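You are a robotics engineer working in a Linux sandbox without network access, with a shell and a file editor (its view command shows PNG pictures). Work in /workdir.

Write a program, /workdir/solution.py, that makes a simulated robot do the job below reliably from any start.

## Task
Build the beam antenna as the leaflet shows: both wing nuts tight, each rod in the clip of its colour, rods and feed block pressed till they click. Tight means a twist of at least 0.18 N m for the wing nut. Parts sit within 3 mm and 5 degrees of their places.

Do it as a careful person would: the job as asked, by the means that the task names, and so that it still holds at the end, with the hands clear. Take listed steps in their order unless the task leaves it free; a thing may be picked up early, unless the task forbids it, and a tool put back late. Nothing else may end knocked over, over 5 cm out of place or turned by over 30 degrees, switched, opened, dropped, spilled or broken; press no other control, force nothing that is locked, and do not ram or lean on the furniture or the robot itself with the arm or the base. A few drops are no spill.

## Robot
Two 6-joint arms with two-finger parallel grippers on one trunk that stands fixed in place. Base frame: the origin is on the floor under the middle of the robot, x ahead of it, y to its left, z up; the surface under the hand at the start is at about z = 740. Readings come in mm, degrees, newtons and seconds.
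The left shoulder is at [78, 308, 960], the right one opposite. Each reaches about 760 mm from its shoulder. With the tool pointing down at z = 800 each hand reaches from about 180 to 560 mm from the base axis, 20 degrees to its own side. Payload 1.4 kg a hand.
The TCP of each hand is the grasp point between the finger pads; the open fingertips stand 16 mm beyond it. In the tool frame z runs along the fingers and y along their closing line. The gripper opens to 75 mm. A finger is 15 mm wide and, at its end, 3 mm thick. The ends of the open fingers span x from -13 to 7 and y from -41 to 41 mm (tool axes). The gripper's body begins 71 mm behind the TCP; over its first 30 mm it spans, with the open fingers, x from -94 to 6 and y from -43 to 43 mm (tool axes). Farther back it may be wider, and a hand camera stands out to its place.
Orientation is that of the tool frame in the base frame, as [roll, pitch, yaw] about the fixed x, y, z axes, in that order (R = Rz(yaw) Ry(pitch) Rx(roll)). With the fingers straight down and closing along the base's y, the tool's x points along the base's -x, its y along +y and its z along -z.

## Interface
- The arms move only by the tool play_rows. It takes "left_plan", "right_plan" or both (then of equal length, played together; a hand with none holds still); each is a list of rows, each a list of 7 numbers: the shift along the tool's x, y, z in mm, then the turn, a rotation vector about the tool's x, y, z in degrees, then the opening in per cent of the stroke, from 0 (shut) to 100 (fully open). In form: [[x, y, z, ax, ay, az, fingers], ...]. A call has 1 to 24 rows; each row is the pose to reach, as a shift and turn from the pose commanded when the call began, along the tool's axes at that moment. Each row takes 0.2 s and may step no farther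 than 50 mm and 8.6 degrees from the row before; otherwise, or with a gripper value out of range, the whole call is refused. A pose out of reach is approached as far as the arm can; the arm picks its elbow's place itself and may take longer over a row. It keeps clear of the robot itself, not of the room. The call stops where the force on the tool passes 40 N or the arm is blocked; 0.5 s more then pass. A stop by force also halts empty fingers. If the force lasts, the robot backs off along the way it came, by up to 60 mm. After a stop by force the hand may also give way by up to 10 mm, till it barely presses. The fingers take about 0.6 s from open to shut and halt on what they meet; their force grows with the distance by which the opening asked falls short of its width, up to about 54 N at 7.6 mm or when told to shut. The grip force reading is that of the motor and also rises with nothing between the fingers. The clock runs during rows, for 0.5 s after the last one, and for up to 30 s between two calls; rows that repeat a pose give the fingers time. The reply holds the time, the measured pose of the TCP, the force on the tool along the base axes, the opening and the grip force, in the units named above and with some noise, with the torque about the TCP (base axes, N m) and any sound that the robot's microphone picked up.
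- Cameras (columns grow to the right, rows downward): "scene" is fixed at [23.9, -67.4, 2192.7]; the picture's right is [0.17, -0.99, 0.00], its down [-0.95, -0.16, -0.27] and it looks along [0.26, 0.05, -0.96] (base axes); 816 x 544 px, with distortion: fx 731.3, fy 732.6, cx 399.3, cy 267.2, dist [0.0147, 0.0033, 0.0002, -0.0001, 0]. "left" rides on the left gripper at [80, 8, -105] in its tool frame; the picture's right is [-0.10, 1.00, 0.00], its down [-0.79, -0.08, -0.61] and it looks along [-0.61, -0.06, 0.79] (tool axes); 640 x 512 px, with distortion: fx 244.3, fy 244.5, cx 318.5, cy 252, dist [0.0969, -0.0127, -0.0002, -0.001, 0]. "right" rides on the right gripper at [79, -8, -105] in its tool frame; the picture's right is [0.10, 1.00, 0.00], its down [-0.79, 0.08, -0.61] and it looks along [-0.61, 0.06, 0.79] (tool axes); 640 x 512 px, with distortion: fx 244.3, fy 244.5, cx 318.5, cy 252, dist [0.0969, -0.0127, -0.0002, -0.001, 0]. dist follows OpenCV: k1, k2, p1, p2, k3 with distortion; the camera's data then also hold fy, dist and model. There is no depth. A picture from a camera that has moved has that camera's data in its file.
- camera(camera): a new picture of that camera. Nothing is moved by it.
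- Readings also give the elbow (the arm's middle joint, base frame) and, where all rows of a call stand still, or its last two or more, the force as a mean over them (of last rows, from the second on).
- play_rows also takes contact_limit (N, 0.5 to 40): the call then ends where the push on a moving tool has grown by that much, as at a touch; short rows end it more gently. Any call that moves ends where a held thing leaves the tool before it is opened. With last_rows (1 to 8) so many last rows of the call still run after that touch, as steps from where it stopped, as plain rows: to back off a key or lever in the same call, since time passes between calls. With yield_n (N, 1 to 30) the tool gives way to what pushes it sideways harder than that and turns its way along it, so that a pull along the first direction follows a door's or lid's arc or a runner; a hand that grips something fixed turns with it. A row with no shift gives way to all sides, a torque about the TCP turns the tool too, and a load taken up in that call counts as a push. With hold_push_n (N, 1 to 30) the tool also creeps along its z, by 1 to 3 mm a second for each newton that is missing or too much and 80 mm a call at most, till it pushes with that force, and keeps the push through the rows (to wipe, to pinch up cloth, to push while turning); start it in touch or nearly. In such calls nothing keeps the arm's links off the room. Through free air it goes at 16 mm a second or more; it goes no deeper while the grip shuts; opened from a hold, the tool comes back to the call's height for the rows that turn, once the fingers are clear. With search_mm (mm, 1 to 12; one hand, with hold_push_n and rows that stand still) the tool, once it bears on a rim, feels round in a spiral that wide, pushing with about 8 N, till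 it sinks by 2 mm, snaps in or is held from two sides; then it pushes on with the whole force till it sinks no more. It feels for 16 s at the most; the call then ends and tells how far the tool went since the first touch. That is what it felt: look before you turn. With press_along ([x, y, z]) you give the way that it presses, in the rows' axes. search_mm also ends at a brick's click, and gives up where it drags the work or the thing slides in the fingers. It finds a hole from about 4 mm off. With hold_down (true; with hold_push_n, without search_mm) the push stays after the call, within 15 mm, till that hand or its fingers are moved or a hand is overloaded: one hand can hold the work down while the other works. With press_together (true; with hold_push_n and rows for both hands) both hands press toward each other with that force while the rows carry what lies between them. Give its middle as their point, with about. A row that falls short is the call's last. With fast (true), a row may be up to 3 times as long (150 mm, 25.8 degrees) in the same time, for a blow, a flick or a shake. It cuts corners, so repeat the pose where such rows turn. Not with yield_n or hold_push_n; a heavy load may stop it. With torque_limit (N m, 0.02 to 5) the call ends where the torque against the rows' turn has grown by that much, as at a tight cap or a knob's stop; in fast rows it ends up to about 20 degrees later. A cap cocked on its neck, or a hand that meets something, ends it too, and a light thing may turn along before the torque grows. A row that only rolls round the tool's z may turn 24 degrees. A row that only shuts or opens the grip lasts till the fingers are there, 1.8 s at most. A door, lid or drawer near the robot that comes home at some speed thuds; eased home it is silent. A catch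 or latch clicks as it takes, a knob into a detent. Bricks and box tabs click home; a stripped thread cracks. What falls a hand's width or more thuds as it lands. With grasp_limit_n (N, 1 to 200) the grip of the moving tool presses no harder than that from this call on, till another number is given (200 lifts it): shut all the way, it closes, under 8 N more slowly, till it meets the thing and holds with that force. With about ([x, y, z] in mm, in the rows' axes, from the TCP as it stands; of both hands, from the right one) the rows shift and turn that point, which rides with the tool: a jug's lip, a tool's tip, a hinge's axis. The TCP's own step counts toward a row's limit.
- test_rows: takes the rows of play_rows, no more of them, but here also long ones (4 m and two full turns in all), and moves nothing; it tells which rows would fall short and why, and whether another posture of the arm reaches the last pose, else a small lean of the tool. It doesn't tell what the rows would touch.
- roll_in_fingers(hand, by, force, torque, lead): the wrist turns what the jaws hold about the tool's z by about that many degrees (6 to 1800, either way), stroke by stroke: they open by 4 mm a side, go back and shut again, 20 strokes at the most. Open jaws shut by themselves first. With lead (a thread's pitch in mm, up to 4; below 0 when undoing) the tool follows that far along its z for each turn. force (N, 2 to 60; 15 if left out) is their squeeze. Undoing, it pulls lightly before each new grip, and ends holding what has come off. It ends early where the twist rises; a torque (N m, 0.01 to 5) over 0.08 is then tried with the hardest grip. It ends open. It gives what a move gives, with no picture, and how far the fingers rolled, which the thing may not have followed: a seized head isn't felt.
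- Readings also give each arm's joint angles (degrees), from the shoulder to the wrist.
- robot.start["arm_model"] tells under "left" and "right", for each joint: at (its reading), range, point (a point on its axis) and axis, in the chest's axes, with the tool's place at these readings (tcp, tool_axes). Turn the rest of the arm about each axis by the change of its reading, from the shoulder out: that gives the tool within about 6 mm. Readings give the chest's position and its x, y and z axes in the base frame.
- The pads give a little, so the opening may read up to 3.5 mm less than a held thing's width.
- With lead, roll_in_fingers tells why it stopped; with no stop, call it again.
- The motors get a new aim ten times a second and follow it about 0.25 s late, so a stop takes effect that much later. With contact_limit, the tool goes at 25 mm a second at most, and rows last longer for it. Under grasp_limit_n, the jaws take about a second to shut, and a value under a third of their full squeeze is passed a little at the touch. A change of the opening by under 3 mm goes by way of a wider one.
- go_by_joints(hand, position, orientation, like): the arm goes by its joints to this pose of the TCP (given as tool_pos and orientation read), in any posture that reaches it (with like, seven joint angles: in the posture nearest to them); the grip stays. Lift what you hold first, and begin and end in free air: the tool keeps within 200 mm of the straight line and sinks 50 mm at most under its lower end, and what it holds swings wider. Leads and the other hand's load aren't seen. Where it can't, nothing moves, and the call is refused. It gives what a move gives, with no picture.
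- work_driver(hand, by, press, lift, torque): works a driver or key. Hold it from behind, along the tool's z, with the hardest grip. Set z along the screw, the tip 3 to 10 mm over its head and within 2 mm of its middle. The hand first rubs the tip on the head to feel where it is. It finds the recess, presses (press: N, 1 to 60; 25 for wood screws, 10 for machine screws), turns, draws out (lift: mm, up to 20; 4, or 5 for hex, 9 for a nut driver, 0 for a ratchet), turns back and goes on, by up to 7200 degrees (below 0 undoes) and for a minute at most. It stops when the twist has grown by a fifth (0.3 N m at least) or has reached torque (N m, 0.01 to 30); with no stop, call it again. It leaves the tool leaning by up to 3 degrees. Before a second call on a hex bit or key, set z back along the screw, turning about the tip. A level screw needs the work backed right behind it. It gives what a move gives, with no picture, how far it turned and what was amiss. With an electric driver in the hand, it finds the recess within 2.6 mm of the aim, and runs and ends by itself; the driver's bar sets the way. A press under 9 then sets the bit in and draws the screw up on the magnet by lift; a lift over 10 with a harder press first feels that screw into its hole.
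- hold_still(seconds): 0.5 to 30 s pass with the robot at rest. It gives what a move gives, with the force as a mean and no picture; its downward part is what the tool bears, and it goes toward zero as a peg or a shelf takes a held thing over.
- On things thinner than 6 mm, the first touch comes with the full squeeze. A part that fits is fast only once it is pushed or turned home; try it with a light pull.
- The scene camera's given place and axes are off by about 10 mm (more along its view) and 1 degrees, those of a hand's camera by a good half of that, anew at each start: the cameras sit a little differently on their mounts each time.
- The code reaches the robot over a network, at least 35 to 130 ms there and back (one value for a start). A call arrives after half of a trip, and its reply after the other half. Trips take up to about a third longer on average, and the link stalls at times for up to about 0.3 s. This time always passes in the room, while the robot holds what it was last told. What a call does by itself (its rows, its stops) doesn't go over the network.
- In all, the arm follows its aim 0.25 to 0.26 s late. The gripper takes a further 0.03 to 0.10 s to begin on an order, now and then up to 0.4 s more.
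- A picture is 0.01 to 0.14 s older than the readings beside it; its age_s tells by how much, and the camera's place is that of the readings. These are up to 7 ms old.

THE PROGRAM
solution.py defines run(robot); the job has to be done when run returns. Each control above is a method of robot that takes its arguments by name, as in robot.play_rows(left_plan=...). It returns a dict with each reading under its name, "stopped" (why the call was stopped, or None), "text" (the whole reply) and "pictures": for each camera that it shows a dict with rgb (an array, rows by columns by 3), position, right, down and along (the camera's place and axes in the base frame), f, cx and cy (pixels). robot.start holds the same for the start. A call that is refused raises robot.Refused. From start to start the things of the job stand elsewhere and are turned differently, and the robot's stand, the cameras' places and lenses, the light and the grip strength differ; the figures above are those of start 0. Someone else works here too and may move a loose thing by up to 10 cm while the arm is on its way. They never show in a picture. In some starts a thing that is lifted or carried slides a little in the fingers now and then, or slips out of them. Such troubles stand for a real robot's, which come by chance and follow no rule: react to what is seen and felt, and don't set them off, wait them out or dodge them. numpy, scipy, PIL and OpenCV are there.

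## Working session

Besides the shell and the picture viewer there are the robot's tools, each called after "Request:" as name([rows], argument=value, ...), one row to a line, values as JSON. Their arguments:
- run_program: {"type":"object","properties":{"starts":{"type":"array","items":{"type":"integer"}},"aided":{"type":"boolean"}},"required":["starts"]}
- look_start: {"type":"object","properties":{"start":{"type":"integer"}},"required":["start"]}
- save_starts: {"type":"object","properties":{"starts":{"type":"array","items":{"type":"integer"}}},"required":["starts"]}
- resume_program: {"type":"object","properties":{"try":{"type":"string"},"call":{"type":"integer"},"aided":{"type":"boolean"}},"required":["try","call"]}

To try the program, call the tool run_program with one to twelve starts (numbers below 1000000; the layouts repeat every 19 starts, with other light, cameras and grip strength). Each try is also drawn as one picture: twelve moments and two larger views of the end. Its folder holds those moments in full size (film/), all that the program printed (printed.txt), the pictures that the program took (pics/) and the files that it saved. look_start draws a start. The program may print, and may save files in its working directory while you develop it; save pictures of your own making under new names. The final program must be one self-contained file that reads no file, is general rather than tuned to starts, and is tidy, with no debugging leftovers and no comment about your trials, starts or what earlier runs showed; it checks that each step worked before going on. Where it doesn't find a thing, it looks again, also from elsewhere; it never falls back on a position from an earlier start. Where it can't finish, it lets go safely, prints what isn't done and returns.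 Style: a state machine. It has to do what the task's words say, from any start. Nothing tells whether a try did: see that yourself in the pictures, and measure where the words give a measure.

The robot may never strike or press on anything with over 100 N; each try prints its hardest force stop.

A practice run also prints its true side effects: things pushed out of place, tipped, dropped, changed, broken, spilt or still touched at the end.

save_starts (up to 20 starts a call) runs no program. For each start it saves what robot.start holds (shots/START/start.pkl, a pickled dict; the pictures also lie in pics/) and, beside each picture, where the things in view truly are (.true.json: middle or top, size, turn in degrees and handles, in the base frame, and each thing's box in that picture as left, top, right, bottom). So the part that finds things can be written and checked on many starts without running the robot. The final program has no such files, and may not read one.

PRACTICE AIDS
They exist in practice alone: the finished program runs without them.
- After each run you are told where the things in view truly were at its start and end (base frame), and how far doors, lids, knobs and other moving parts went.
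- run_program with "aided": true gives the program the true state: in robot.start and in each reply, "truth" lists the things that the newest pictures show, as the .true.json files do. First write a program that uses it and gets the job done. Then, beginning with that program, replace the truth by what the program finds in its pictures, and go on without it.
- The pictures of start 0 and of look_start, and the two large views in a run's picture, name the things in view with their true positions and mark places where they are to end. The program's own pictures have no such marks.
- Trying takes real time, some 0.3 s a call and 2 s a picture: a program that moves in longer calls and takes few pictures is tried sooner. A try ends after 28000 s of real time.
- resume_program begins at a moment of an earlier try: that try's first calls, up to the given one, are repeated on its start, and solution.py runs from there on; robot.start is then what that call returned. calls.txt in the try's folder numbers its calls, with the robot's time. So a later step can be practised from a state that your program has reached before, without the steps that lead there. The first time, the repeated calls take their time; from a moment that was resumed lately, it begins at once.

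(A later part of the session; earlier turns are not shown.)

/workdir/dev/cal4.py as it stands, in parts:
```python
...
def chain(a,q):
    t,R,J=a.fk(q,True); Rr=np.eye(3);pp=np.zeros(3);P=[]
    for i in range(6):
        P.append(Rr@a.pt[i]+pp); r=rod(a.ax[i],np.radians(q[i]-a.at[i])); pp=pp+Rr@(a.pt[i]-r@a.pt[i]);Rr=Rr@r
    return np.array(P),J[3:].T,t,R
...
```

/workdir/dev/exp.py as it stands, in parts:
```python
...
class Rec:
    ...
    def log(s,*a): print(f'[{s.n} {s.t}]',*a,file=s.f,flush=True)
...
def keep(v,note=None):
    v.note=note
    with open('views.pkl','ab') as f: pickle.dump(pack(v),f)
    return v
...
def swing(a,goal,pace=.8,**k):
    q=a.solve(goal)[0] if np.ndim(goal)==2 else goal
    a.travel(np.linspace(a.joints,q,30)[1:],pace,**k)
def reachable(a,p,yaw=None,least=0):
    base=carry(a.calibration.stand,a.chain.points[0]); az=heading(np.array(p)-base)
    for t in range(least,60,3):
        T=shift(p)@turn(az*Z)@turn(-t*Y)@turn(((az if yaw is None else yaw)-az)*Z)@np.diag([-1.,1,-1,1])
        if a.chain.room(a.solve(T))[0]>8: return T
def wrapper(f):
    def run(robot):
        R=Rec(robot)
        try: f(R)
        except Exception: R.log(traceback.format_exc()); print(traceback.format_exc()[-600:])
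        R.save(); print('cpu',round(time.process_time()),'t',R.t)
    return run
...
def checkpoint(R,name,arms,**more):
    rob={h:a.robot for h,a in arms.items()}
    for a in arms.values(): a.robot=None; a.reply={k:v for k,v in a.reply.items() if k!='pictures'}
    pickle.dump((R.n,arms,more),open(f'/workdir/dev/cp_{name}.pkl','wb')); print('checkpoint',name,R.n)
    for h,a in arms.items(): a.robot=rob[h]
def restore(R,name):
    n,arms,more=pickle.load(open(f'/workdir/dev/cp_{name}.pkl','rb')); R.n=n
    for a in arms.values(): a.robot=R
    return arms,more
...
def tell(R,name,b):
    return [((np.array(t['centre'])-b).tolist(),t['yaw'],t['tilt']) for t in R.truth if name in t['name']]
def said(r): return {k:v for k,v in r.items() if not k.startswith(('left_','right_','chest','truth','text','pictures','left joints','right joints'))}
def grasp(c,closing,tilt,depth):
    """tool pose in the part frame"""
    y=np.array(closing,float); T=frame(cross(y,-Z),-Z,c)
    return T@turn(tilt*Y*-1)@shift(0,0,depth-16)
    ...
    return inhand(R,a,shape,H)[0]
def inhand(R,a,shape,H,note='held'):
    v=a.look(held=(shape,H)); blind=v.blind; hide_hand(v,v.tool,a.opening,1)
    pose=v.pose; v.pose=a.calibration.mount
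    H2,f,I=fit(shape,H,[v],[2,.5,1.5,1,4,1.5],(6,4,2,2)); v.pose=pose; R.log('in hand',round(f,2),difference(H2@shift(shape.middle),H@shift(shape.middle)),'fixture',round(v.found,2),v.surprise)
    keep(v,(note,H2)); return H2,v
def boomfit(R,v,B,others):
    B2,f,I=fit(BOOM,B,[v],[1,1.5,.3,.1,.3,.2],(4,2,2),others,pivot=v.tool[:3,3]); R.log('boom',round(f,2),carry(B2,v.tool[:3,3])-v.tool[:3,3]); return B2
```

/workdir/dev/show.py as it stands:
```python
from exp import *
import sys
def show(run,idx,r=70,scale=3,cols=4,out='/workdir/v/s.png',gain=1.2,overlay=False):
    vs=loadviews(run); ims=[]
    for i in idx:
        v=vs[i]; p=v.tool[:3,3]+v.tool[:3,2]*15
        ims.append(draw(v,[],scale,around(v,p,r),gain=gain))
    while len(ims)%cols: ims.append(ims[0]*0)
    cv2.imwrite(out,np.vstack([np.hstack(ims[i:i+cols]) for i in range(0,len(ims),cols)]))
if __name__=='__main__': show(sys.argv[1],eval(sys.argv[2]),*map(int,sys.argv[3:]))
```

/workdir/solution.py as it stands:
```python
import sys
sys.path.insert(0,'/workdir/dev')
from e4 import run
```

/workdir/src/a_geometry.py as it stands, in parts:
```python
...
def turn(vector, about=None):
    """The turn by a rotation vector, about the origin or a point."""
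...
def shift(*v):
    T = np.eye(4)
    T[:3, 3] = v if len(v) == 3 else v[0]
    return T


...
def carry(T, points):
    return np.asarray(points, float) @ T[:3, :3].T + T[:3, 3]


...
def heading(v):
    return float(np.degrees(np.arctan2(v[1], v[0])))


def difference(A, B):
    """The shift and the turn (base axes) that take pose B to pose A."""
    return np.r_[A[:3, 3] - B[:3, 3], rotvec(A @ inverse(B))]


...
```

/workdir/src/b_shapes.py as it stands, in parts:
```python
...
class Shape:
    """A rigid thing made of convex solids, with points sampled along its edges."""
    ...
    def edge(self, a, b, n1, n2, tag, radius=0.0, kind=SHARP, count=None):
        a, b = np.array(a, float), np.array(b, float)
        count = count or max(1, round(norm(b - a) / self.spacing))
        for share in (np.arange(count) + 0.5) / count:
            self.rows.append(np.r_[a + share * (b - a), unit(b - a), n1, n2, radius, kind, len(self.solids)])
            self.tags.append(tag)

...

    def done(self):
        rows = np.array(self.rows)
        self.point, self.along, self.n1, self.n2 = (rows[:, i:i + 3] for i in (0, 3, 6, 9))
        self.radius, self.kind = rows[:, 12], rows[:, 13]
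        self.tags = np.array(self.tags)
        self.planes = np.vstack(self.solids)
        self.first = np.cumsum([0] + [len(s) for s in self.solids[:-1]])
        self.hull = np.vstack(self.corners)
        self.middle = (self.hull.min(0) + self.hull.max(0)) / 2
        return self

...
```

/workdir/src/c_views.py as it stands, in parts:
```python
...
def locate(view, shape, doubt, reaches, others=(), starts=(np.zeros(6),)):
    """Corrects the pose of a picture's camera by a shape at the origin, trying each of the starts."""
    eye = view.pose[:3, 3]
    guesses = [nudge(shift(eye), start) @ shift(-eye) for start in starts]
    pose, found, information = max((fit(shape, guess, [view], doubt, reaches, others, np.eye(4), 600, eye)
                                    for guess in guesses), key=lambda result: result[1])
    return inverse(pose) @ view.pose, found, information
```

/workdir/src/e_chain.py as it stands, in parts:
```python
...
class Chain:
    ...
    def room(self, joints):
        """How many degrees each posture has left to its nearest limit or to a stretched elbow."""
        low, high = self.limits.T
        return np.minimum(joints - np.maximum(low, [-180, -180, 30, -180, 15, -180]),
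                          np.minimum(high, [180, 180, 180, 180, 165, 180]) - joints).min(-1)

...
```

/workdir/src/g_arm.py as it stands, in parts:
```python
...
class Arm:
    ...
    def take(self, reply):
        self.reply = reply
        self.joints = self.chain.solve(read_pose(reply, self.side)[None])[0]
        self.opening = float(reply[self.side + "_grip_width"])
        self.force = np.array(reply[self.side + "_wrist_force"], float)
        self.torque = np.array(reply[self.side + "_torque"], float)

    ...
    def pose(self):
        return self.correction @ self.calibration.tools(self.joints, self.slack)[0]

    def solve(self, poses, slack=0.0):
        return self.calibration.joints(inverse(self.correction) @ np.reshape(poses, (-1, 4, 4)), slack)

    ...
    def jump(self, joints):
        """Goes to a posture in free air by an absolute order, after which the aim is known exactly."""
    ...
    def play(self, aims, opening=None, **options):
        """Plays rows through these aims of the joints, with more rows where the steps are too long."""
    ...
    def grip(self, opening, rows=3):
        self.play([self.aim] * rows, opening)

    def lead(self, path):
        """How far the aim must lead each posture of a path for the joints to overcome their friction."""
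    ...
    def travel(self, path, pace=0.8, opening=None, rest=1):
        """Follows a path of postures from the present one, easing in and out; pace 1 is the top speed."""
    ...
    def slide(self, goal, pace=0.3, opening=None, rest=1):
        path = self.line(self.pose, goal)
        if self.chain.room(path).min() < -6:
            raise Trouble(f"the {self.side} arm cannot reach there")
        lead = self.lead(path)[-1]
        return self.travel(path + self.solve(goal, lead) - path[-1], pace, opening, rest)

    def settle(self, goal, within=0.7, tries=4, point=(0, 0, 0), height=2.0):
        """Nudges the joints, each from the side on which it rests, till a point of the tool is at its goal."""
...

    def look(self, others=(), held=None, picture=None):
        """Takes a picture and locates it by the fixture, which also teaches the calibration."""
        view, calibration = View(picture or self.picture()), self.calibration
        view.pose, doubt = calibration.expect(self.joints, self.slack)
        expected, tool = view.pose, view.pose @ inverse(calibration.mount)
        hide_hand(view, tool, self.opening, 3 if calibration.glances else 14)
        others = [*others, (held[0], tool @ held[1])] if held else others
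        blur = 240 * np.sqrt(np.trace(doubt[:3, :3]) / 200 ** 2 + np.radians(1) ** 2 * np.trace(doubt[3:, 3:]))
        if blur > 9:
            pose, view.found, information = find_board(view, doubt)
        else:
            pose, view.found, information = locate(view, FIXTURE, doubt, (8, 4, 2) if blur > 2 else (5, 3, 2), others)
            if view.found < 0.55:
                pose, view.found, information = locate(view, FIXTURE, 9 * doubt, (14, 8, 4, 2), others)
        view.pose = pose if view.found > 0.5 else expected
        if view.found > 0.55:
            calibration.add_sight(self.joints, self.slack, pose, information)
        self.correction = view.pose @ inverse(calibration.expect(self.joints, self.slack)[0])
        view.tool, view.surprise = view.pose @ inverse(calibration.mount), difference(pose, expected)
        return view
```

View /workdir/v/s.png

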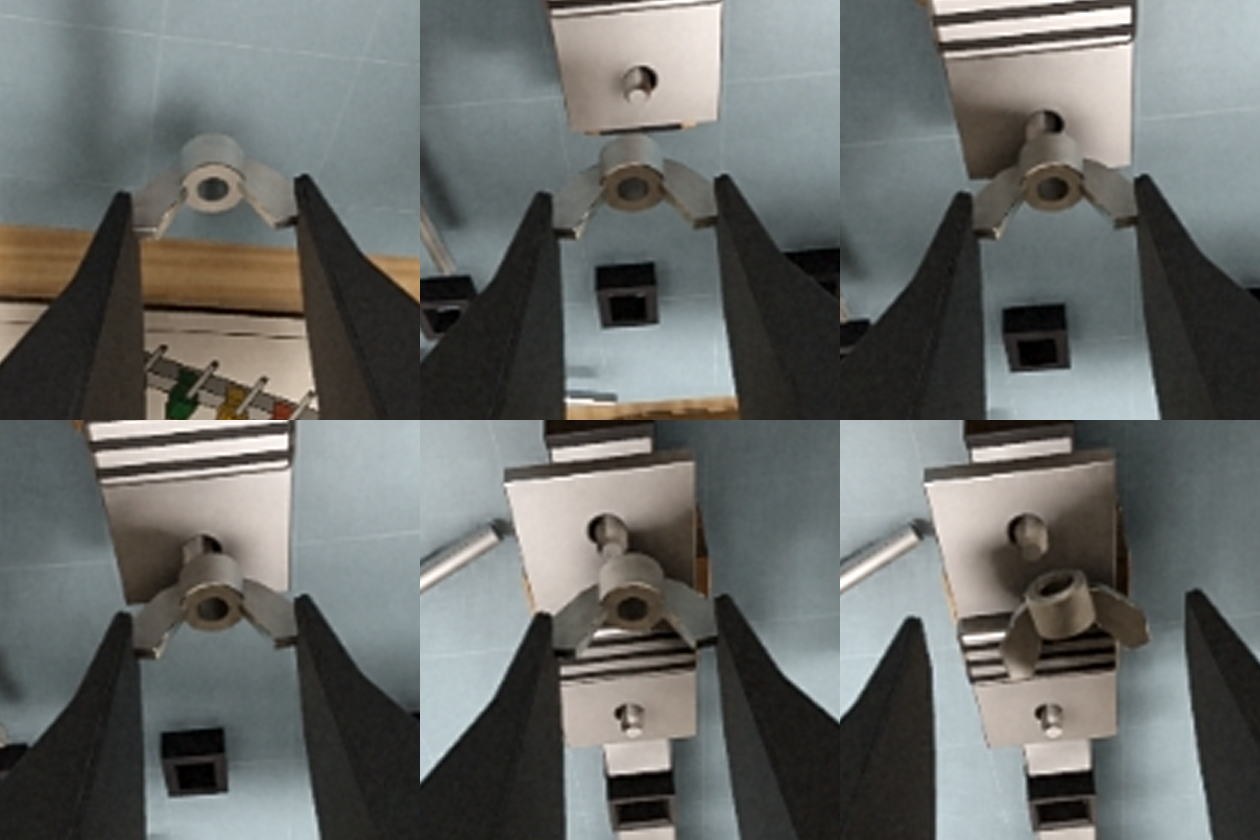

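```bash
cd /workdir; cat > dev/e5.py <<'EOF'
from exp import *
def main(R):
    arms,m=restore(R,'nut'); P,b,H,B,goal=[m[k] for k in 'P b H B goal'.split()]; a=arms['left']; S=SHAPES['nut']
    along=(a.pose[:3,:3].T@-Z).tolist()
    r=R.play_rows(left_plan=[[0,0,0,0,0,0,0]]*4,hold_push_n=5,search_mm=5,press_along=along); a.take(r); a.aim=a.joints; R.log('search',difference(a.pose@H,B@goal),a.force,said(r)); R.log(r['text'][:900])
    R.log(tell(R,'nut',b))
    H,v=inhand(R,a,S,H); R.log(tell(R,'nut',b))
    for k in range(3):
        rows=[np.r_[0,0,0,np.array(along)*7.5*(i+1),0].tolist() for i in range(8)]
        r=R.play_rows(left_plan=rows,hold_push_n=4,press_along=along,about=H[:3,3].tolist()); a.take(r); a.aim=a.joints; R.log('turn',difference(a.pose@H,B@goal),a.force,a.torque,said(r))
        H,v=inhand(R,a,S,H); R.log(tell(R,'nut',b))
    r=R.play_rows(left_plan=[[0,0,0,0,0,0,65]]*4); a.take(r); R.log('open',difference(a.pose@H,B@goal),a.force,a.torque,said(r))
    v=keep(a.look(),'after'); R.log(tell(R,'nut',b))
run=wrapper(main)
EOF
sed -i 's/e4/e5/' solution.py
```

```text
(no output)
```

Request:
resume_program(try="012_start0", call=63, aided=true)

```text
start 0: the program ran to its end; ended at 121 s after 10 calls; force stops 0; side effects: none; picture: runs/013_start0/film.png
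truly, at the start (base frame, mm): mast bracket middle [349.0, -61.0, 758.0], turned 78.0 degrees; black antenna rod middle [350.0, 131.0, 768.0], turned 112.0 degrees; white antenna rod middle [565.0, -177.0, 768.0], turned 167.0 degrees; brown antenna rod middle [536.0, 197.0, 764.0], turned 5.0 degrees; red antenna rod middle [492.0, -386.0, 764.0], turned -18.0 degrees; orange antenna rod middle [305.0, 249.0, 764.0], turned 140.0 degrees; yellow antenna rod middle [593.0, -388.0, 764.0], turned 168.0 degrees; green antenna rod middle [547.0, 352.0, 764.0], turned -104.0 degrees; blue antenna rod middle [382.0, -430.0, 764.0], turned -177.0 degrees; purple feed block middle [369.0, -215.0, 767.0], turned 140.0 degrees; wing nut middle [532.0, 28.0, 762.0], turned 104.0 degrees; wing nut middle [389.0, -168.0, 762.0], turned 59.0 degrees; teal t-shirt middle [379.0, 585.0, 778.0], its own corners (two of the hem, then the upper outer ends) [[388.0, 707.0, 746.0], [369.0, 559.0, 745.0], [436.0, 579.0, 745.0], [403.0, 623.0, 750.0]], the middle of its top edge [405.0, 628.0, 770.0], 18% lying open; laundry basket middle [375.0, 590.0, 780.0], turned -90.0 degrees; antenna boom middle [460.0, -30.0, 782.0], turned -90.0 degrees; beam antenna work board middle [435.0, -30.0, 759.0], turned -90.0 degrees
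truly, at the end (base frame, mm): mast bracket middle [460.0, 160.0, 792.0], turned 90.0 degrees; black antenna rod middle [350.0, 131.0, 768.0], turned 112.0 degrees; white antenna rod middle [565.0, -177.0, 768.0], turned 167.0 degrees; brown antenna rod middle [536.0, 197.0, 764.0], turned 5.0 degrees; red antenna rod middle [492.0, -386.0, 764.0], turned -18.0 degrees; orange antenna rod middle [305.0, 249.0, 764.0], turned 140.0 degrees; yellow antenna rod middle [593.0, -388.0, 764.0], turned 168.0 degrees; green antenna rod middle [547.0, 352.0, 764.0], turned -104.0 degrees; blue antenna rod middle [382.0, -430.0, 764.0], turned -177.0 degrees; purple feed block middle [369.0, -215.0, 767.0], turned 140.0 degrees; wing nut middle [461.0, 190.0, 806.0], turned 2.0 degrees; wing nut middle [389.0, -168.0, 762.0], turned 59.0 degrees; antenna boom middle [460.0, -28.0, 782.0], turned -90.0 degrees; beam antenna work board middle [435.0, -30.0, 759.0], turned -90.0 degrees; clothes brush middle [755.0, 280.0, 757.0], turned -170.0 degrees; beam antenna leaflet middle [750.0, 3.0, 873.0], turned -89.0 degrees
cpu 1 t 121.4
```

```bash
cd /workdir; cat runs/013_start0/log.txt | cut -c1-600 | tail -32; cd dev; python show.py 013_start0 "range(-5,0)" 55 3 5
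```

```text
left_torque: [-0.09, 0.04, -0.01]
left_grip_width: 30.8
left_finger_force: 53.8
left_joint angles: [15.6, 36.9, 0.0, 89.8, 54.2, 102.0, 105.8]
left_elbow: [232.0, 252.0, 1170.9]
right_tool_pos: [259.2, -467.2, 1001.7]
right_orientation: [-179.5, 3.0, 139.9]
right_wrist_force: [-0.3, -0.9, 0.7]
right_mean force: [0.21, -0.03, -0.21]
right_torque: [-0.04, 0.02, 0.0]
right_grip_width: 75.0
right_finger_force: 0.1
right_joint angles: [-39.8, 4.3, 0.0, 94.7, 78.0, 90.5, 0.3]
right_elbow: [91.0, -326.2, 1222.8]
left joints allow a turn about the tool's z of: [230.0, -10.0]
the left tool went since the first touch: [2.0, -0.1, 0.1]
chest position: [-0.2, 0.0, 959.9]
chest axes: [[1.0, 0.0, 0.0002], [0.0, 1.0, 0.0], [-0.0002, 0.0, 1.0]]
[64 112.4] [([1.0, 220.0, 807.0], -179.0, 1), ([-71.0, -138.0, 762.0], 59.0, 0)]
[65 112.4] in hand 0.82 [-0.27  0.03  0.1   0.   -1.23  0.27] fixture 0.53 [-1.84  2.53  1.93 -0.1   0.04  0.38]
[65 112.4] [([1.0, 220.0, 807.0], -179.0, 1), ([-71.0, -138.0, 762.0], 59.0, 0)]
[66 114.8] turn [ -3.45   1.74   2.16   0.6    0.72 -58.12] [-0.7  2.   4.8] [-0.27  0.05  0.07] {'stopped': None, 't': 114.8}
[67 114.8] in hand 0.76 [ 0.16  0.03 -0.14 -0.17  0.18  0.13] fixture 0.51 [-1.05  0.77  2.33 -0.2  -0.2   0.28]
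[67 114.8] [([2.0, 220.0, 807.0], 122.0, 2), ([-71.0, -138.0, 762.0], 59.0, 0)]
[68 117.1] turn [  -2.2     1.67    2.71   -0.72   -0.46 -117.53] [-1.5  3.9  6.7] [-0.48  0.01  0.04] {'stopped': None, 't': 117.1}
[69 117.1] in hand 0.77 [-0.02 -0.04  0.07  0.35 -0.47 -0.26] fixture 0.62 [-0.71  0.85  0.86  0.02 -0.46  0.53]
[69 117.1] [([2.0, 220.0, 807.0], 63.0, 2), ([-71.0, -138.0, 762.0], 59.0, 0)]
[70 119.5] turn [   1.71    3.4     1.13   -0.16   -1.12 -177.05] [-3.7  3.5  3.6] [-0.21 -0.04  0.03] {'stopped': None, 't': 119.5}
[71 119.5] in hand 0.82 [-0.01 -0.14 -0.26 -0.31 -0.12 -0.  ] fixture 0.56 [-1.08  1.31  0.99  0.08 -0.31 -0.04]
[71 119.5] [([1.0, 220.0, 806.0], 3.0, 0), ([-71.0, -138.0, 762.0], 59.0, 0)]
[72 121.4] open [   2.24   -4.19   -2.92    0.5    -2.33 -178.8 ] [-1.9 -0.2 -1. ] [ 0.07  0.03 -0.01] {'stopped': None, 't': 121.4}
[73 121.4] [([1.0, 220.0, 806.0], 2.0, 0), ([-71.0, -138.0, 762.0], 59.0, 0)]
```

View /workdir/v/s.png

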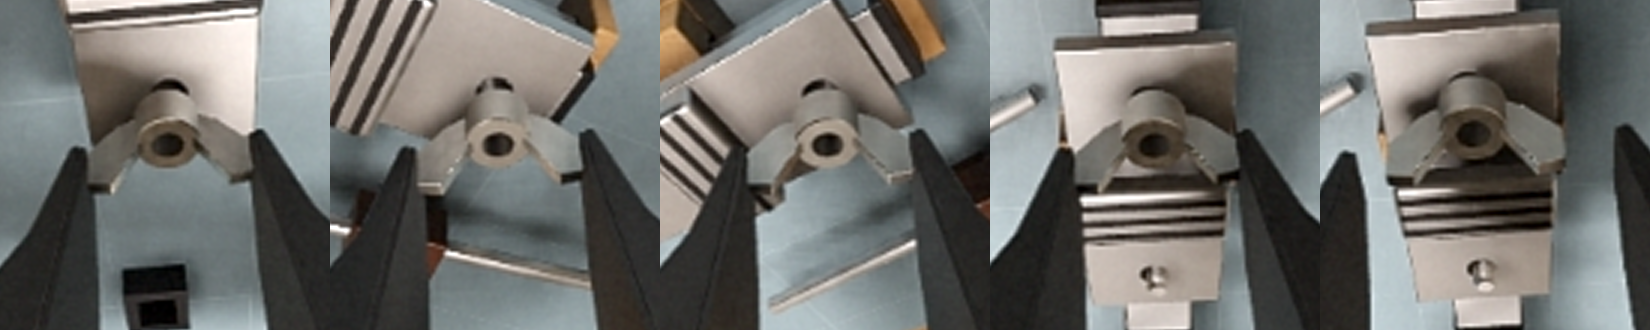

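```bash
cd /workdir; python - <<'EOF'
import re
s=open('src/b_shapes.py').read()
s=s.replace('''    def done(self):
        rows = np.array(self.rows)
''','''    def add(self, other, pose):
        back = pose[:3, :3].T
        self.rows += list(np.c_[carry(pose, other.point), other.along @ back, other.n1 @ back, other.n2 @ back,
                                other.radius, other.kind])
        self.solids += [np.c_[p[:, :3] @ back, p[:, 3] - p[:, :3] @ back @ pose[:3, 3]] for p in other.solids]
        self.corners += [carry(pose, corners) for corners in other.corners]

    def done(self):
        rows = np.array(self.rows)
''')
s=s.replace("kind, len(self.solids)])","kind])")
s+='''

def joined(items):
    """One shape made of several, each with its pose."""
    whole = Shape()
    for shape, pose in items:
        whole.add(shape, pose)
    return whole.done()
'''
open('src/b_shapes.py','w').write(s)
s=open('src/g_arm.py').read()
s=s.replace("def look(self, others=(), held=None, picture=None):","def look(self, scene=FIXTURE, others=(), held=None, picture=None):").replace("locate(view, FIXTURE,","locate(view, scene,")
open('src/g_arm.py','w').write(s)
s=open('dev/exp.py').read()
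s=s.replace("def inhand(R,a,shape,H,note='held'):\n    v=a.look(held=(shape,H))","def inhand(R,a,shape,H,note='held',scene=FIXTURE):\n    v=a.look(scene,held=(shape,H))")
s=s.replace("def boomfit(R,v,B,others):\n    B2,f,I=fit(BOOM,","def boomfit(R,v,B,others,shape=BOOM):\n    B2,f,I=fit(shape,")
open('dev/exp.py','w').write(s)
EOF
cat > dev/e6.py <<'EOF'
from exp import *
def main(R):
    arms,m=restore(R,'nut'); P,b,H,B,goal=[m[k] for k in 'P b H B goal'.split()]; a=arms['left']; S=SHAPES['nut']; R.n=73
    a.take(R.start); a.aim=a.joints; a.asked=49
    a.slide(shift(0,0,40)@a.pose,.4); a.jump(a.joints)
    ASM=joined([(BOOM,np.eye(4)),(SHAPES['bracket'],shift(0,189,BOOM_TOP)@turn(90*Z))]); B=shift(0,2,0)
    scene=joined([(BOARD,np.eye(4)),(ASM,B)])
    top=np.array([0,220,STUD_TOP])
    T=reachable(a,top+[0,0,30],0); swing(a,T,opening=0,rest=2)
    N=shift(top)
    v=keep(a.look(scene,[(S,N)])); B=boomfit(R,v,B,[(S,N)],ASM); N,f,_=fit(S,N,[v],[1,1,1,1,1,8],(5,3,2)); R.log('nut',f,difference(N,shift(top)),v.found,v.surprise)
    top=carry(B,[0,218,STUD_TOP]); T=reachable(a,top+[0,0,20],0); R.log(T)
    def at(ang,z): 
        O=T.copy(); O[:3,3]=top+[11*np.cos(np.radians(ang)),11*np.sin(np.radians(ang)),z]-T[:3,:3]@[1,0,16]; return O
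    a.slide(at(90,30),.3); a.slide(at(90,11),.2); z=11
    checkpoint(R,'stir',arms,b=b,B=B,top=top,T=T)
    for k in range(9):
        path=a.solve([at(90-30*i,z) for i in range(1,13)]); a.play(path+a.lead(path))
        v=keep(a.look(scene,[(S,N)])); t=tell(R,'nut',b)[0]; R.log('stir',k,difference(a.pose,at(90,z)),a.force,a.torque,said(a.reply),t,round(v.found,2))
        z=t[0][2]-807+11
    a.slide(shift(0,0,30)@a.pose,.3,rest=2); v=keep(a.look(scene,[(S,N)])); R.log(tell(R,'nut',b),tell(R,'boom',b))
    checkpoint(R,'down',arms,b=b,B=B,top=top,T=T,t=tell(R,'nut',b)[0])
run=wrapper(main)
EOF
sed -i 's/e5/e6/' solution.py
```

```text
(no output)
```

Request:
resume_program(try="013_start0", call=73, aided=true)

```text
start 0: the program ran to its end; ended at 161 s after 26 calls; force stops 0; side effects: none; picture: runs/014_start0/film.png
truly, at the start (base frame, mm): mast bracket middle [349.0, -61.0, 758.0], turned 78.0 degrees; black antenna rod middle [350.0, 131.0, 768.0], turned 112.0 degrees; white antenna rod middle [565.0, -177.0, 768.0], turned 167.0 degrees; brown antenna rod middle [536.0, 197.0, 764.0], turned 5.0 degrees; red antenna rod middle [492.0, -386.0, 764.0], turned -18.0 degrees; orange antenna rod middle [305.0, 249.0, 764.0], turned 140.0 degrees; yellow antenna rod middle [593.0, -388.0, 764.0], turned 168.0 degrees; green antenna rod middle [547.0, 352.0, 764.0], turned -104.0 degrees; blue antenna rod middle [382.0, -430.0, 764.0], turned -177.0 degrees; purple feed block middle [369.0, -215.0, 767.0], turned 140.0 degrees; wing nut middle [532.0, 28.0, 762.0], turned 104.0 degrees; wing nut middle [389.0, -168.0, 762.0], turned 59.0 degrees; teal t-shirt middle [379.0, 585.0, 778.0], its own corners (two of the hem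, then the upper outer ends) [[388.0, 707.0, 746.0], [369.0, 559.0, 745.0], [436.0, 579.0, 745.0], [403.0, 623.0, 750.0]], the middle of its top edge [405.0, 628.0, 770.0], 18% lying open; laundry basket middle [375.0, 590.0, 780.0], turned -90.0 degrees; antenna boom middle [460.0, -30.0, 782.0], turned -90.0 degrees; beam antenna work board middle [435.0, -30.0, 759.0], turned -90.0 degrees
truly, at the end (base frame, mm): mast bracket middle [460.0, 157.0, 792.0], turned 90.0 degrees; black antenna rod middle [350.0, 131.0, 768.0], turned 112.0 degrees; white antenna rod middle [565.0, -177.0, 768.0], turned 167.0 degrees; brown antenna rod middle [536.0, 197.0, 764.0], turned 5.0 degrees; red antenna rod middle [492.0, -386.0, 764.0], turned -18.0 degrees; orange antenna rod middle [305.0, 249.0, 764.0], turned 140.0 degrees; yellow antenna rod middle [593.0, -388.0, 764.0], turned 168.0 degrees; green antenna rod middle [547.0, 352.0, 764.0], turned -104.0 degrees; blue antenna rod middle [382.0, -430.0, 764.0], turned -177.0 degrees; purple feed block middle [369.0, -215.0, 767.0], turned 140.0 degrees; wing nut middle [460.0, 186.0, 806.0], turned -2.0 degrees; wing nut middle [389.0, -168.0, 762.0], turned 59.0 degrees; antenna boom middle [460.0, -32.0, 782.0], turned -90.0 degrees; beam antenna work board middle [435.0, -30.0, 759.0], turned -90.0 degrees; clothes brush middle [755.0, 280.0, 757.0], turned -170.0 degrees; beam antenna leaflet middle [750.0, 3.0, 873.0], turned -89.0 degrees
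checkpoint stir 79
checkpoint down 99
cpu 1 t 161.1
```

```bash
cd /workdir; cat runs/014_start0/log.txt | cut -c1-300 | tail -32; cd dev; python show.py 014_start0 "[0,1,2,5,8,-1]" 55 3 6
```

```text
[77 128.3] boom 0.72 [ 0.18  1.6  -0.2 ]
[77 128.3] nut 0.7560033109080452 [-0.28 -0.32 -0.03 -0.06  0.35  1.52] 0.746344773459387 [-0.98  0.49  0.46  0.02  0.07  0.04]
[77 128.3] [[ -1.    -0.     0.     0.22]
 [  0.     1.     0.   219.63]
 [  0.     0.    -1.   817.  ]
 [  0.     0.     0.     1.  ]]
[81 134.6] stir 0 [ 0.9  -1.33 -1.07  0.62  0.   -0.18] [-2.7 -0.5 -0.7] [-0.05  0.01  0.  ] {'stopped': None, 't': 134.6} ([0.0, 218.0, 806.0], 0.0, 0) 0.65
[83 137.6] stir 1 [-1.29 -0.79 -0.53  0.53 -0.36 -0.27] [-1.7  0.6  0. ] [ 0.01 -0.01  0.03] {'stopped': None, 't': 137.6} ([0.0, 217.0, 806.0], -1.0, 0) 0.65
[85 140.7] stir 2 [-0.25 -0.36  0.91  0.19 -0.04 -0.29] [-1.9  0.1 -0.1] [-0.01  0.01  0.01] {'stopped': None, 't': 140.7} ([0.0, 217.0, 806.0], -1.0, 0) 0.67
[87 143.7] stir 3 [-0.97 -0.91 -0.29  0.24 -0.22 -0.41] [-0.3 -0.3  0.5] [ 0.03 -0.01  0.04] {'stopped': None, 't': 143.7} ([0.0, 217.0, 806.0], -1.0, 0) 0.62
[89 146.8] stir 4 [ 0.22  0.29 -0.62  0.14 -0.29 -0.2 ] [-1.9  0.1 -0.4] [ 0.   -0.02 -0.01] {'stopped': None, 't': 146.8} ([0.0, 217.0, 806.0], -1.0, 0) 0.64
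[91 149.8] stir 5 [-0.19 -0.79  0.65  0.21 -0.05 -0.18] [-2.1  0.7  0.6] [0.03 0.   0.  ] {'stopped': None, 't': 149.8} ([0.0, 217.0, 806.0], -2.0, 0) 0.63
[93 152.9] stir 6 [ 0.32 -1.61 -1.82  0.21  0.14 -0.11] [-2.8  1.   0.3] [ 0.03 -0.01  0.02] {'stopped': None, 't': 152.9} ([0.0, 217.0, 806.0], -2.0, 0) 0.61
[95 156.0] stir 7 [-1.24 -0.18  0.42  0.2   0.06 -0.08] [-2.7  0.3 -0.5] [ 0.   -0.02  0.02] {'stopped': None, 't': 156.0} ([0.0, 217.0, 806.0], -2.0, 0) 0.61
[97 159.0] stir 8 [-0.42 -1.2  -1.73 -0.05  0.12 -0.27] [-2.3  0.   0. ] [-0.03  0.    0.  ] {'stopped': None, 't': 159.0} ([0.0, 216.0, 806.0], -2.0, 0) 0.64
[99 161.1] [([0.0, 216.0, 806.0], -2.0, 0), ([-71.0, -138.0, 762.0], 59.0, 0)] [([0.0, -2.0, 782.0], -90.0, 0)]
```

View /workdir/v/s.png

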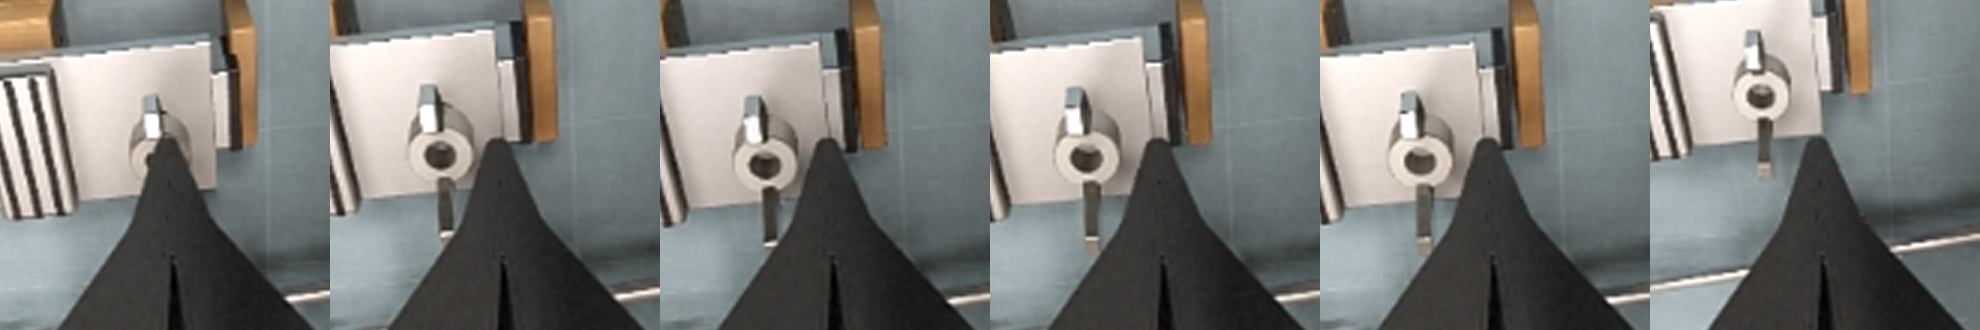

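```bash
cd /workdir; cat > dev/e7.py <<'EOF'
from exp import *
def main(R):
    arms,m=restore(R,'down'); b,B=m['b'],m['B']; a=arms['left']; S=SHAPES['nut']
    ASM=joined([(BOOM,np.eye(4)),(SHAPES['bracket'],shift(0,189,BOOM_TOP)@turn(90*Z))]); B=shift(0,-2,0)
    scene=joined([(BOARD,np.eye(4)),(ASM,B)])
    N=shift(0,216,796.4); G=grasp([0,0,13],X,0,5)
    G=max((G,G@turn(180*Z)),key=lambda G:a.chain.room(a.solve(N@G))[0])
    swing(a,N@G@shift(0,0,-30),opening=44,rest=2)
    v=keep(a.look(scene,[(S,N)])); N,f,_=fit(S,N,[v],[1,1,1,.3,.3,8],(5,3,2)); R.log('nut',f,N[:3,3],v.found,v.surprise)
    a.slide(N@G,.3); R.log(a.settle(N@G,1,3,height=1.2))
    checkpoint(R,'roll',arms,b=b,B=B,N=N,G=G)
    for k in range(5):
        r=R.roll_in_fingers(hand='left',by=720,lead=1,torque=.3); a.take(r); a.aim=a.joints
        R.log('roll',difference(a.pose,N@G),a.force,a.torque,a.opening,said(r)); v=keep(a.look(scene,[(S,N)])); R.log(tell(R,'nut',b)[0],tell(R,'boom',b))
run=wrapper(main)
EOF
sed -i 's/e6/e7/' solution.py
```

```text
(no output)
```

Request:
resume_program(try="014_start0", call=99, aided=true)

```text
start 0: the program ran to its end; ended at 253 s after 16 calls; force stops 0; side effects: antenna bracket is still touched; picture: runs/015_start0/film.png
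truly, at the start (base frame, mm): mast bracket middle [349.0, -61.0, 758.0], turned 78.0 degrees; black antenna rod middle [350.0, 131.0, 768.0], turned 112.0 degrees; white antenna rod middle [565.0, -177.0, 768.0], turned 167.0 degrees; brown antenna rod middle [536.0, 197.0, 764.0], turned 5.0 degrees; red antenna rod middle [492.0, -386.0, 764.0], turned -18.0 degrees; orange antenna rod middle [305.0, 249.0, 764.0], turned 140.0 degrees; yellow antenna rod middle [593.0, -388.0, 764.0], turned 168.0 degrees; green antenna rod middle [547.0, 352.0, 764.0], turned -104.0 degrees; blue antenna rod middle [382.0, -430.0, 764.0], turned -177.0 degrees; purple feed block middle [369.0, -215.0, 767.0], turned 140.0 degrees; wing nut middle [532.0, 28.0, 762.0], turned 104.0 degrees; wing nut middle [389.0, -168.0, 762.0], turned 59.0 degrees; teal t-shirt middle [379.0, 585.0, 778.0], its own corners (two of the hem, then the upper outer ends) [[388.0, 707.0, 746.0], [369.0, 559.0, 745.0], [436.0, 579.0, 745.0], [403.0, 623.0, 750.0]], the middle of its top edge [405.0, 628.0, 770.0], 18% lying open; laundry basket middle [375.0, 590.0, 780.0], turned -90.0 degrees; antenna boom middle [460.0, -30.0, 782.0], turned -90.0 degrees; beam antenna work board middle [435.0, -30.0, 759.0], turned -90.0 degrees
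truly, at the end (base frame, mm): mast bracket middle [458.0, 155.0, 792.0], turned 91.0 degrees; black antenna rod middle [350.0, 131.0, 768.0], turned 112.0 degrees; white antenna rod middle [565.0, -177.0, 768.0], turned 167.0 degrees; brown antenna rod middle [536.0, 197.0, 764.0], turned 5.0 degrees; red antenna rod middle [492.0, -386.0, 764.0], turned -18.0 degrees; orange antenna rod middle [305.0, 249.0, 764.0], turned 140.0 degrees; yellow antenna rod middle [593.0, -388.0, 764.0], turned 168.0 degrees; green antenna rod middle [547.0, 352.0, 764.0], turned -104.0 degrees; blue antenna rod middle [382.0, -430.0, 764.0], turned -177.0 degrees; purple feed block middle [369.0, -215.0, 767.0], turned 140.0 degrees; wing nut middle [459.0, 185.0, 805.0], turned 88.0 degrees; wing nut middle [389.0, -168.0, 762.0], turned 59.0 degrees; antenna boom middle [460.0, -33.0, 782.0], turned -90.0 degrees; beam antenna work board middle [435.0, -30.0, 759.0], turned -90.0 degrees; clothes brush middle [755.0, 280.0, 757.0], turned -170.0 degrees; beam antenna leaflet middle [750.0, 3.0, 873.0], turned -89.0 degrees
checkpoint roll 105
cpu 1 t 252.4
```

```bash
cd /workdir; cat runs/015_start0/log.txt | cut -c1-400 | tail -32; cd dev; python show.py 015_start0 "range(6)" 55 3 6
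```

```text
[101 165.5] nut 0.8195197130407187 [ -0.38 217.13 796.99] 0.7420345699156289 [-1.26 -0.76  0.25  0.14 -0.15 -0.24]
[105 170.9] [-0.66 -0.01 -0.49 -0.06  0.27  0.13]
[106 243.8] roll [  6.91   6.24 -21.24  -1.59   0.2  146.63] [-1.6  1.   1.5] [0.   0.03 0.11] 36.3 {'stopped': 'the grip shut on nothing', 't': 243.8, 'fingers rolled': 273.0, 'strokes': 3}
[107 243.8] ([0.0, 215.0, 805.0], 87.0, 0) [([0.0, -3.0, 782.0], -90.0, 0)]
[108 246.0] roll [  6.53   6.96 -21.25  -1.35   0.33 146.79] [0.  0.6 1.1] [0.03 0.05 0.15] 35.9 {'stopped': 'the jaws are shut, and hold nothing', 't': 246.0, 'fingers rolled': 0.0, 'strokes': 0}
[109 246.0] ([0.0, 215.0, 805.0], 87.0, 0) [([0.0, -3.0, 782.0], -90.0, 0)]
[110 248.1] roll [ 17.07  14.03 -22.33  -4.03  -1.84 147.53] [0.7 2.1 0. ] [0.01 0.   0.01] 0.0 {'stopped': 'the jaws are shut, and hold nothing', 't': 248.1, 'fingers rolled': 0.0, 'strokes': 0}
[111 248.1] ([-1.0, 215.0, 805.0], 88.0, 0) [([0.0, -3.0, 782.0], -90.0, 0)]
[112 250.3] roll [ 20.16  17.18 -22.19  -4.28  -1.75 148.11] [ 0.5  2.  -0.3] [ 0.   -0.03 -0.01] 0.0 {'stopped': 'the jaws are shut, and hold nothing', 't': 250.3, 'fingers rolled': 0.0, 'strokes': 0}
[113 250.3] ([-1.0, 215.0, 805.0], 88.0, 0) [([0.0, -3.0, 782.0], -90.0, 0)]
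[114 252.4] roll [ 20.15  17.16 -22.24  -4.29  -1.8  148.12] [1.3 1.1 1.3] [-0.08 -0.02  0.  ] 0.0 {'stopped': 'the jaws are shut, and hold nothing', 't': 252.4, 'fingers rolled': 0.0, 'strokes': 0}
[115 252.4] ([-1.0, 215.0, 805.0], 88.0, 0) [([0.0, -3.0, 782.0], -90.0, 0)]
```

View /workdir/v/s.png

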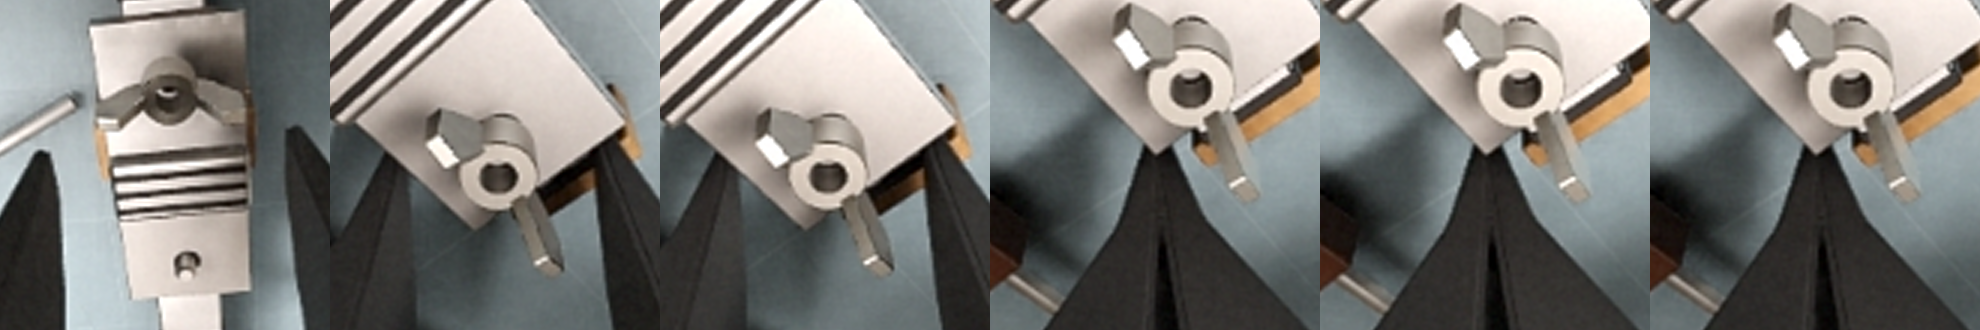

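```bash
cd /workdir
cat > dev/e8.py <<'EOF'
from exp import *
def main(R):
    arms,m=restore(R,'roll'); b,B,N,G=[m[k] for k in 'b B N G'.split()]; a=arms['left']; S=SHAPES['nut']
    ASM=joined([(BOOM,np.eye(4)),(SHAPES['bracket'],shift(0,189,BOOM_TOP)@turn(90*Z))])
    scene=joined([(BOARD,np.eye(4)),(ASM,B)])
    R.log(a.joints,a.chain.limits)
    for k in range(16):
        a.grip(0,3); w=a.opening
        path=a.solve([shift(0,0,-i/36*.5)@N@turn(-5*i*Z)@G for i in range(1,37)])
        aims=(path+a.lead(path))
        try: a.play(aims[[0,1,2]+list(range(3,36))][::1][np.r_[0,np.arange(1,36,1.55).round().astype(int),35]],torque_limit=.25)
        except Trouble as e: R.log(e)
        R.log('stroke',k,w,a.opening,difference(a.pose,N@turn(-180*Z)@G),a.force,a.torque,a.slack,said(a.reply))
        v=keep(a.look(scene,[(S,N)])); t=tell(R,'nut',b)[0]; R.log(t,tell(R,'boom',b))
        if a.reply['stopped']: break
        N=shift(0,0,t[0][2]-9.7-N[2,3])@N
        a.grip(42,2); a.travel(a.solve([N@turn(-5*i*Z)@G for i in range(35,-1,-1)]),.95)
        v=keep(a.look(scene,[(S,N)])); N2,f,_=fit(S,N,[v],[1,1,1,.3,.3,8],(5,3,2)); R.log('nut',round(f,2),N2[:3,3],heading(N2[:3,0]),difference(a.pose,N2@G))
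        N=shift(N2[:3,3])@turn(heading(N2[:3,0])*Z)
    checkpoint(R,'tight',arms,b=b,B=B,N=N,G=G)
run=wrapper(main)
EOF
sed -i 's/e7/e8/' solution.py
```

```text
(no output)
```

Request:
resume_program(try="015_start0", call=105, aided=true)

```text
start 0: the program ran to its end; ended at 184 s after 6 calls; force stops 0; side effects: antenna nut0 is still touched; picture: runs/016_start0/film.png
truly, at the start (base frame, mm): mast bracket middle [349.0, -61.0, 758.0], turned 78.0 degrees; black antenna rod middle [350.0, 131.0, 768.0], turned 112.0 degrees; white antenna rod middle [565.0, -177.0, 768.0], turned 167.0 degrees; brown antenna rod middle [536.0, 197.0, 764.0], turned 5.0 degrees; red antenna rod middle [492.0, -386.0, 764.0], turned -18.0 degrees; orange antenna rod middle [305.0, 249.0, 764.0], turned 140.0 degrees; yellow antenna rod middle [593.0, -388.0, 764.0], turned 168.0 degrees; green antenna rod middle [547.0, 352.0, 764.0], turned -104.0 degrees; blue antenna rod middle [382.0, -430.0, 764.0], turned -177.0 degrees; purple feed block middle [369.0, -215.0, 767.0], turned 140.0 degrees; wing nut middle [532.0, 28.0, 762.0], turned 104.0 degrees; wing nut middle [389.0, -168.0, 762.0], turned 59.0 degrees; teal t-shirt middle [379.0, 585.0, 778.0], its own corners (two of the hem, then the upper outer ends) [[388.0, 707.0, 746.0], [369.0, 559.0, 745.0], [436.0, 579.0, 745.0], [403.0, 623.0, 750.0]], the middle of its top edge [405.0, 628.0, 770.0], 18% lying open; laundry basket middle [375.0, 590.0, 780.0], turned -90.0 degrees; antenna boom middle [460.0, -30.0, 782.0], turned -90.0 degrees; beam antenna work board middle [435.0, -30.0, 759.0], turned -90.0 degrees
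truly, at the end (base frame, mm): mast bracket middle [464.0, 159.0, 793.0], turned 90.0 degrees; black antenna rod middle [350.0, 131.0, 768.0], turned 112.0 degrees; white antenna rod middle [565.0, -177.0, 768.0], turned 167.0 degrees; brown antenna rod middle [536.0, 197.0, 764.0], turned 5.0 degrees; red antenna rod middle [492.0, -386.0, 764.0], turned -18.0 degrees; orange antenna rod middle [305.0, 249.0, 764.0], turned 140.0 degrees; yellow antenna rod middle [593.0, -388.0, 764.0], turned 168.0 degrees; green antenna rod middle [547.0, 352.0, 764.0], turned -104.0 degrees; blue antenna rod middle [382.0, -430.0, 764.0], turned -177.0 degrees; purple feed block middle [369.0, -215.0, 767.0], turned 140.0 degrees; wing nut middle [466.0, 188.0, 807.0], turned -38.0 degrees; wing nut middle [389.0, -168.0, 762.0], turned 59.0 degrees; antenna boom middle [462.0, -30.0, 783.0], turned -90.0 degrees; beam antenna work board middle [435.0, -30.0, 759.0], turned -90.0 degrees; clothes brush middle [755.0, 280.0, 757.0], turned -170.0 degrees; beam antenna leaflet middle [750.0, 3.0, 873.0], turned -89.0 degrees
^^
  File "/workdir/dev/e8.py", line 17, in main
    a.grip(42,2); a.travel(a.solve([N@turn(-5*i*Z)@G for i in range(35,-1,-1)]),.95)
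                  ~~~~~~~~^^^^^^^^^^^^^^^^^^^^^^^^^^^^^^^^^^^^^^^^^^^^^^^^^^^^^^^^^^
  File "/workdir/src/g_arm.py", line 120, in travel
    return self.play(np.vstack([aims, *[aims[-1]] * rest]), opening)
           ~~~~~~~~~^^^^^^^^^^^^^^^^^^^^^^^^^^^^^^^^^^^^^^^^^^^^^^^^
  File "/workdir/src/g_arm.py", line 93, in play
    raise Trouble(f"the {self.side} arm stopped: {self.reply['stopped'] or 'out of reach'}")
load.Trouble: the left arm stopped: out of reach

cpu 0 t 184.4
```

```bash
cd /workdir; cat runs/016_start0/log.txt | cut -c1-300 | tail -52
```

```text
[105 0] [ 22.27  38.23  89.32  48.39  89.32 -70.43] [[-148.  173.]
 [ -88.  118.]
 [   2.  175.]
 [ -88.   88.]
 [   2.  178.]
 [-118.  118.]]
[107 174.8] the left arm stopped: out of reach
[107 174.8] stroke 0 30.8 30.8 [  0.96  -0.23   0.73  -0.8   -0.14 133.45] [1.5 0.5 0.4] [0.   0.03 0.01] [0. 0. 0. 0. 0. 0.] {'stopped': None, 't': 174.8, 'left hand out of reach, approached as far as the arm can': 'row 10 (row 10: joint 6 at its end (1 is at the shoulder); short by 1.0 mm and 3.0 
[108 174.8] ([0.0, 217.0, 806.0], -48.0, 0) [([-1.0, -1.0, 782.0], -90.0, 0)]
[111 184.4] Traceback (most recent call last):
  File "/workdir/dev/exp.py", line 50, in run
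    try: f(R)
         ~^^^
  File "/workdir/dev/e8.py", line 17, in main
    a.grip(42,2); a.travel(a.solve([N@turn(-5*i*Z)@G for i in range(35,-1,-1)]),.95)
                  ~~~~~~~~^^^^^^^^^^^^^^^^^^^^^^^^^^^^^^^^^^^^^^^^^^^^^^^^^^^^^^^^^^
  File "/workdir/src/g_arm.py", line 120, in travel
    return self.play(np.vstack([aims, *[aims[-1]] * rest]), opening)
           ~~~~~~~~~^^^^^^^^^^^^^^^^^^^^^^^^^^^^^^^^^^^^^^^^^^^^^^^^
  File "/workdir/src/g_arm.py", line 93, in play
    raise Trouble(f"the {self.side} arm stopped: {self.reply['stopped'] or 'out of reach'}")
load.Trouble: the left arm stopped: out of reach
```

```bash
cd /workdir; cat > dev/e8.py <<'EOF'
from exp import *
def strokes(a,N,tilts=(0,15,-15,30,-30),most=200):
    best=None
    for y,z in ((X,10),(-X,10),(Y,3),(-Y,3)):
        for t in tilts:
            G=grasp([0,0,z+4],y,t,4); q=a.solve([N@turn(-w*Z)@G for w in range(0,most+1,5)])
            ok=(a.chain.room(q)>5)&np.r_[True,abs(np.diff(q,axis=0)).max(1)<30]; run=5*(np.argmin(np.r_[ok,False])-1)
            score=run-abs(t)-20*abs(y[1])
            if best is None or score>best[0]: best=score,run,G,(44 if y[0] else 24),t
    return best[1:]
def main(R):
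    arms,m=restore(R,'roll'); b,B,N,G=[m[k] for k in 'b B N G'.split()]; a=arms['left']; S=SHAPES['nut']
    ASM=joined([(BOOM,np.eye(4)),(SHAPES['bracket'],shift(0,189,BOOM_TOP)@turn(90*Z))])
    scene=joined([(BOARD,np.eye(4)),(ASM,B)])
    for k in range(20):
        run,G,wide,t=strokes(a,N)
        a.slide(shift(0,0,18)@a.pose,.5,opening=wide,rest=0); swing(a,shift(0,0,18)@N@G,.95,rest=1)
        v=keep(a.look(scene,[(S,N)])); N2,f,_=fit(S,N,[v],[1,1,.3,.3,.3,8],(5,3,2)); R.log('nut',round(f,2),N2[:3,3],round(heading(N2[:3,0]),1),run,t,wide)
        N=shift(N2[:3,3])@turn(heading(N2[:3,0])*Z)
        a.slide(N@G,.3,rest=0); R.log('at',difference(a.pose,N@G))
        a.grip(0,3); w=a.opening
        path=a.solve([N@turn(-i*Z)@G for i in np.r_[2,np.linspace(6,run-3,int(run/8)+1),run]])
        try: a.play(path+a.lead(path),torque_limit=.25)
        except Trouble as e: R.log(e)
        R.log('stroke',k,w,a.opening,difference(a.pose,N@turn(-run*Z)@G),a.force,a.torque,a.slack,said(a.reply))
        v=keep(a.look(scene,[(S,N)])); t=tell(R,'nut',b)[0]; R.log(t,tell(R,'boom',b))
        N=shift(0,0,t[0][2]-9.7-N[2,3])@N@turn((t[1]-heading(N[:3,0]))*Z)
        if a.reply['stopped']: break
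        a.grip(wide,1)
    checkpoint(R,'tight',arms,b=b,B=B,N=N,G=G)
run=wrapper(main)
EOF
```

```text
(no output)
```

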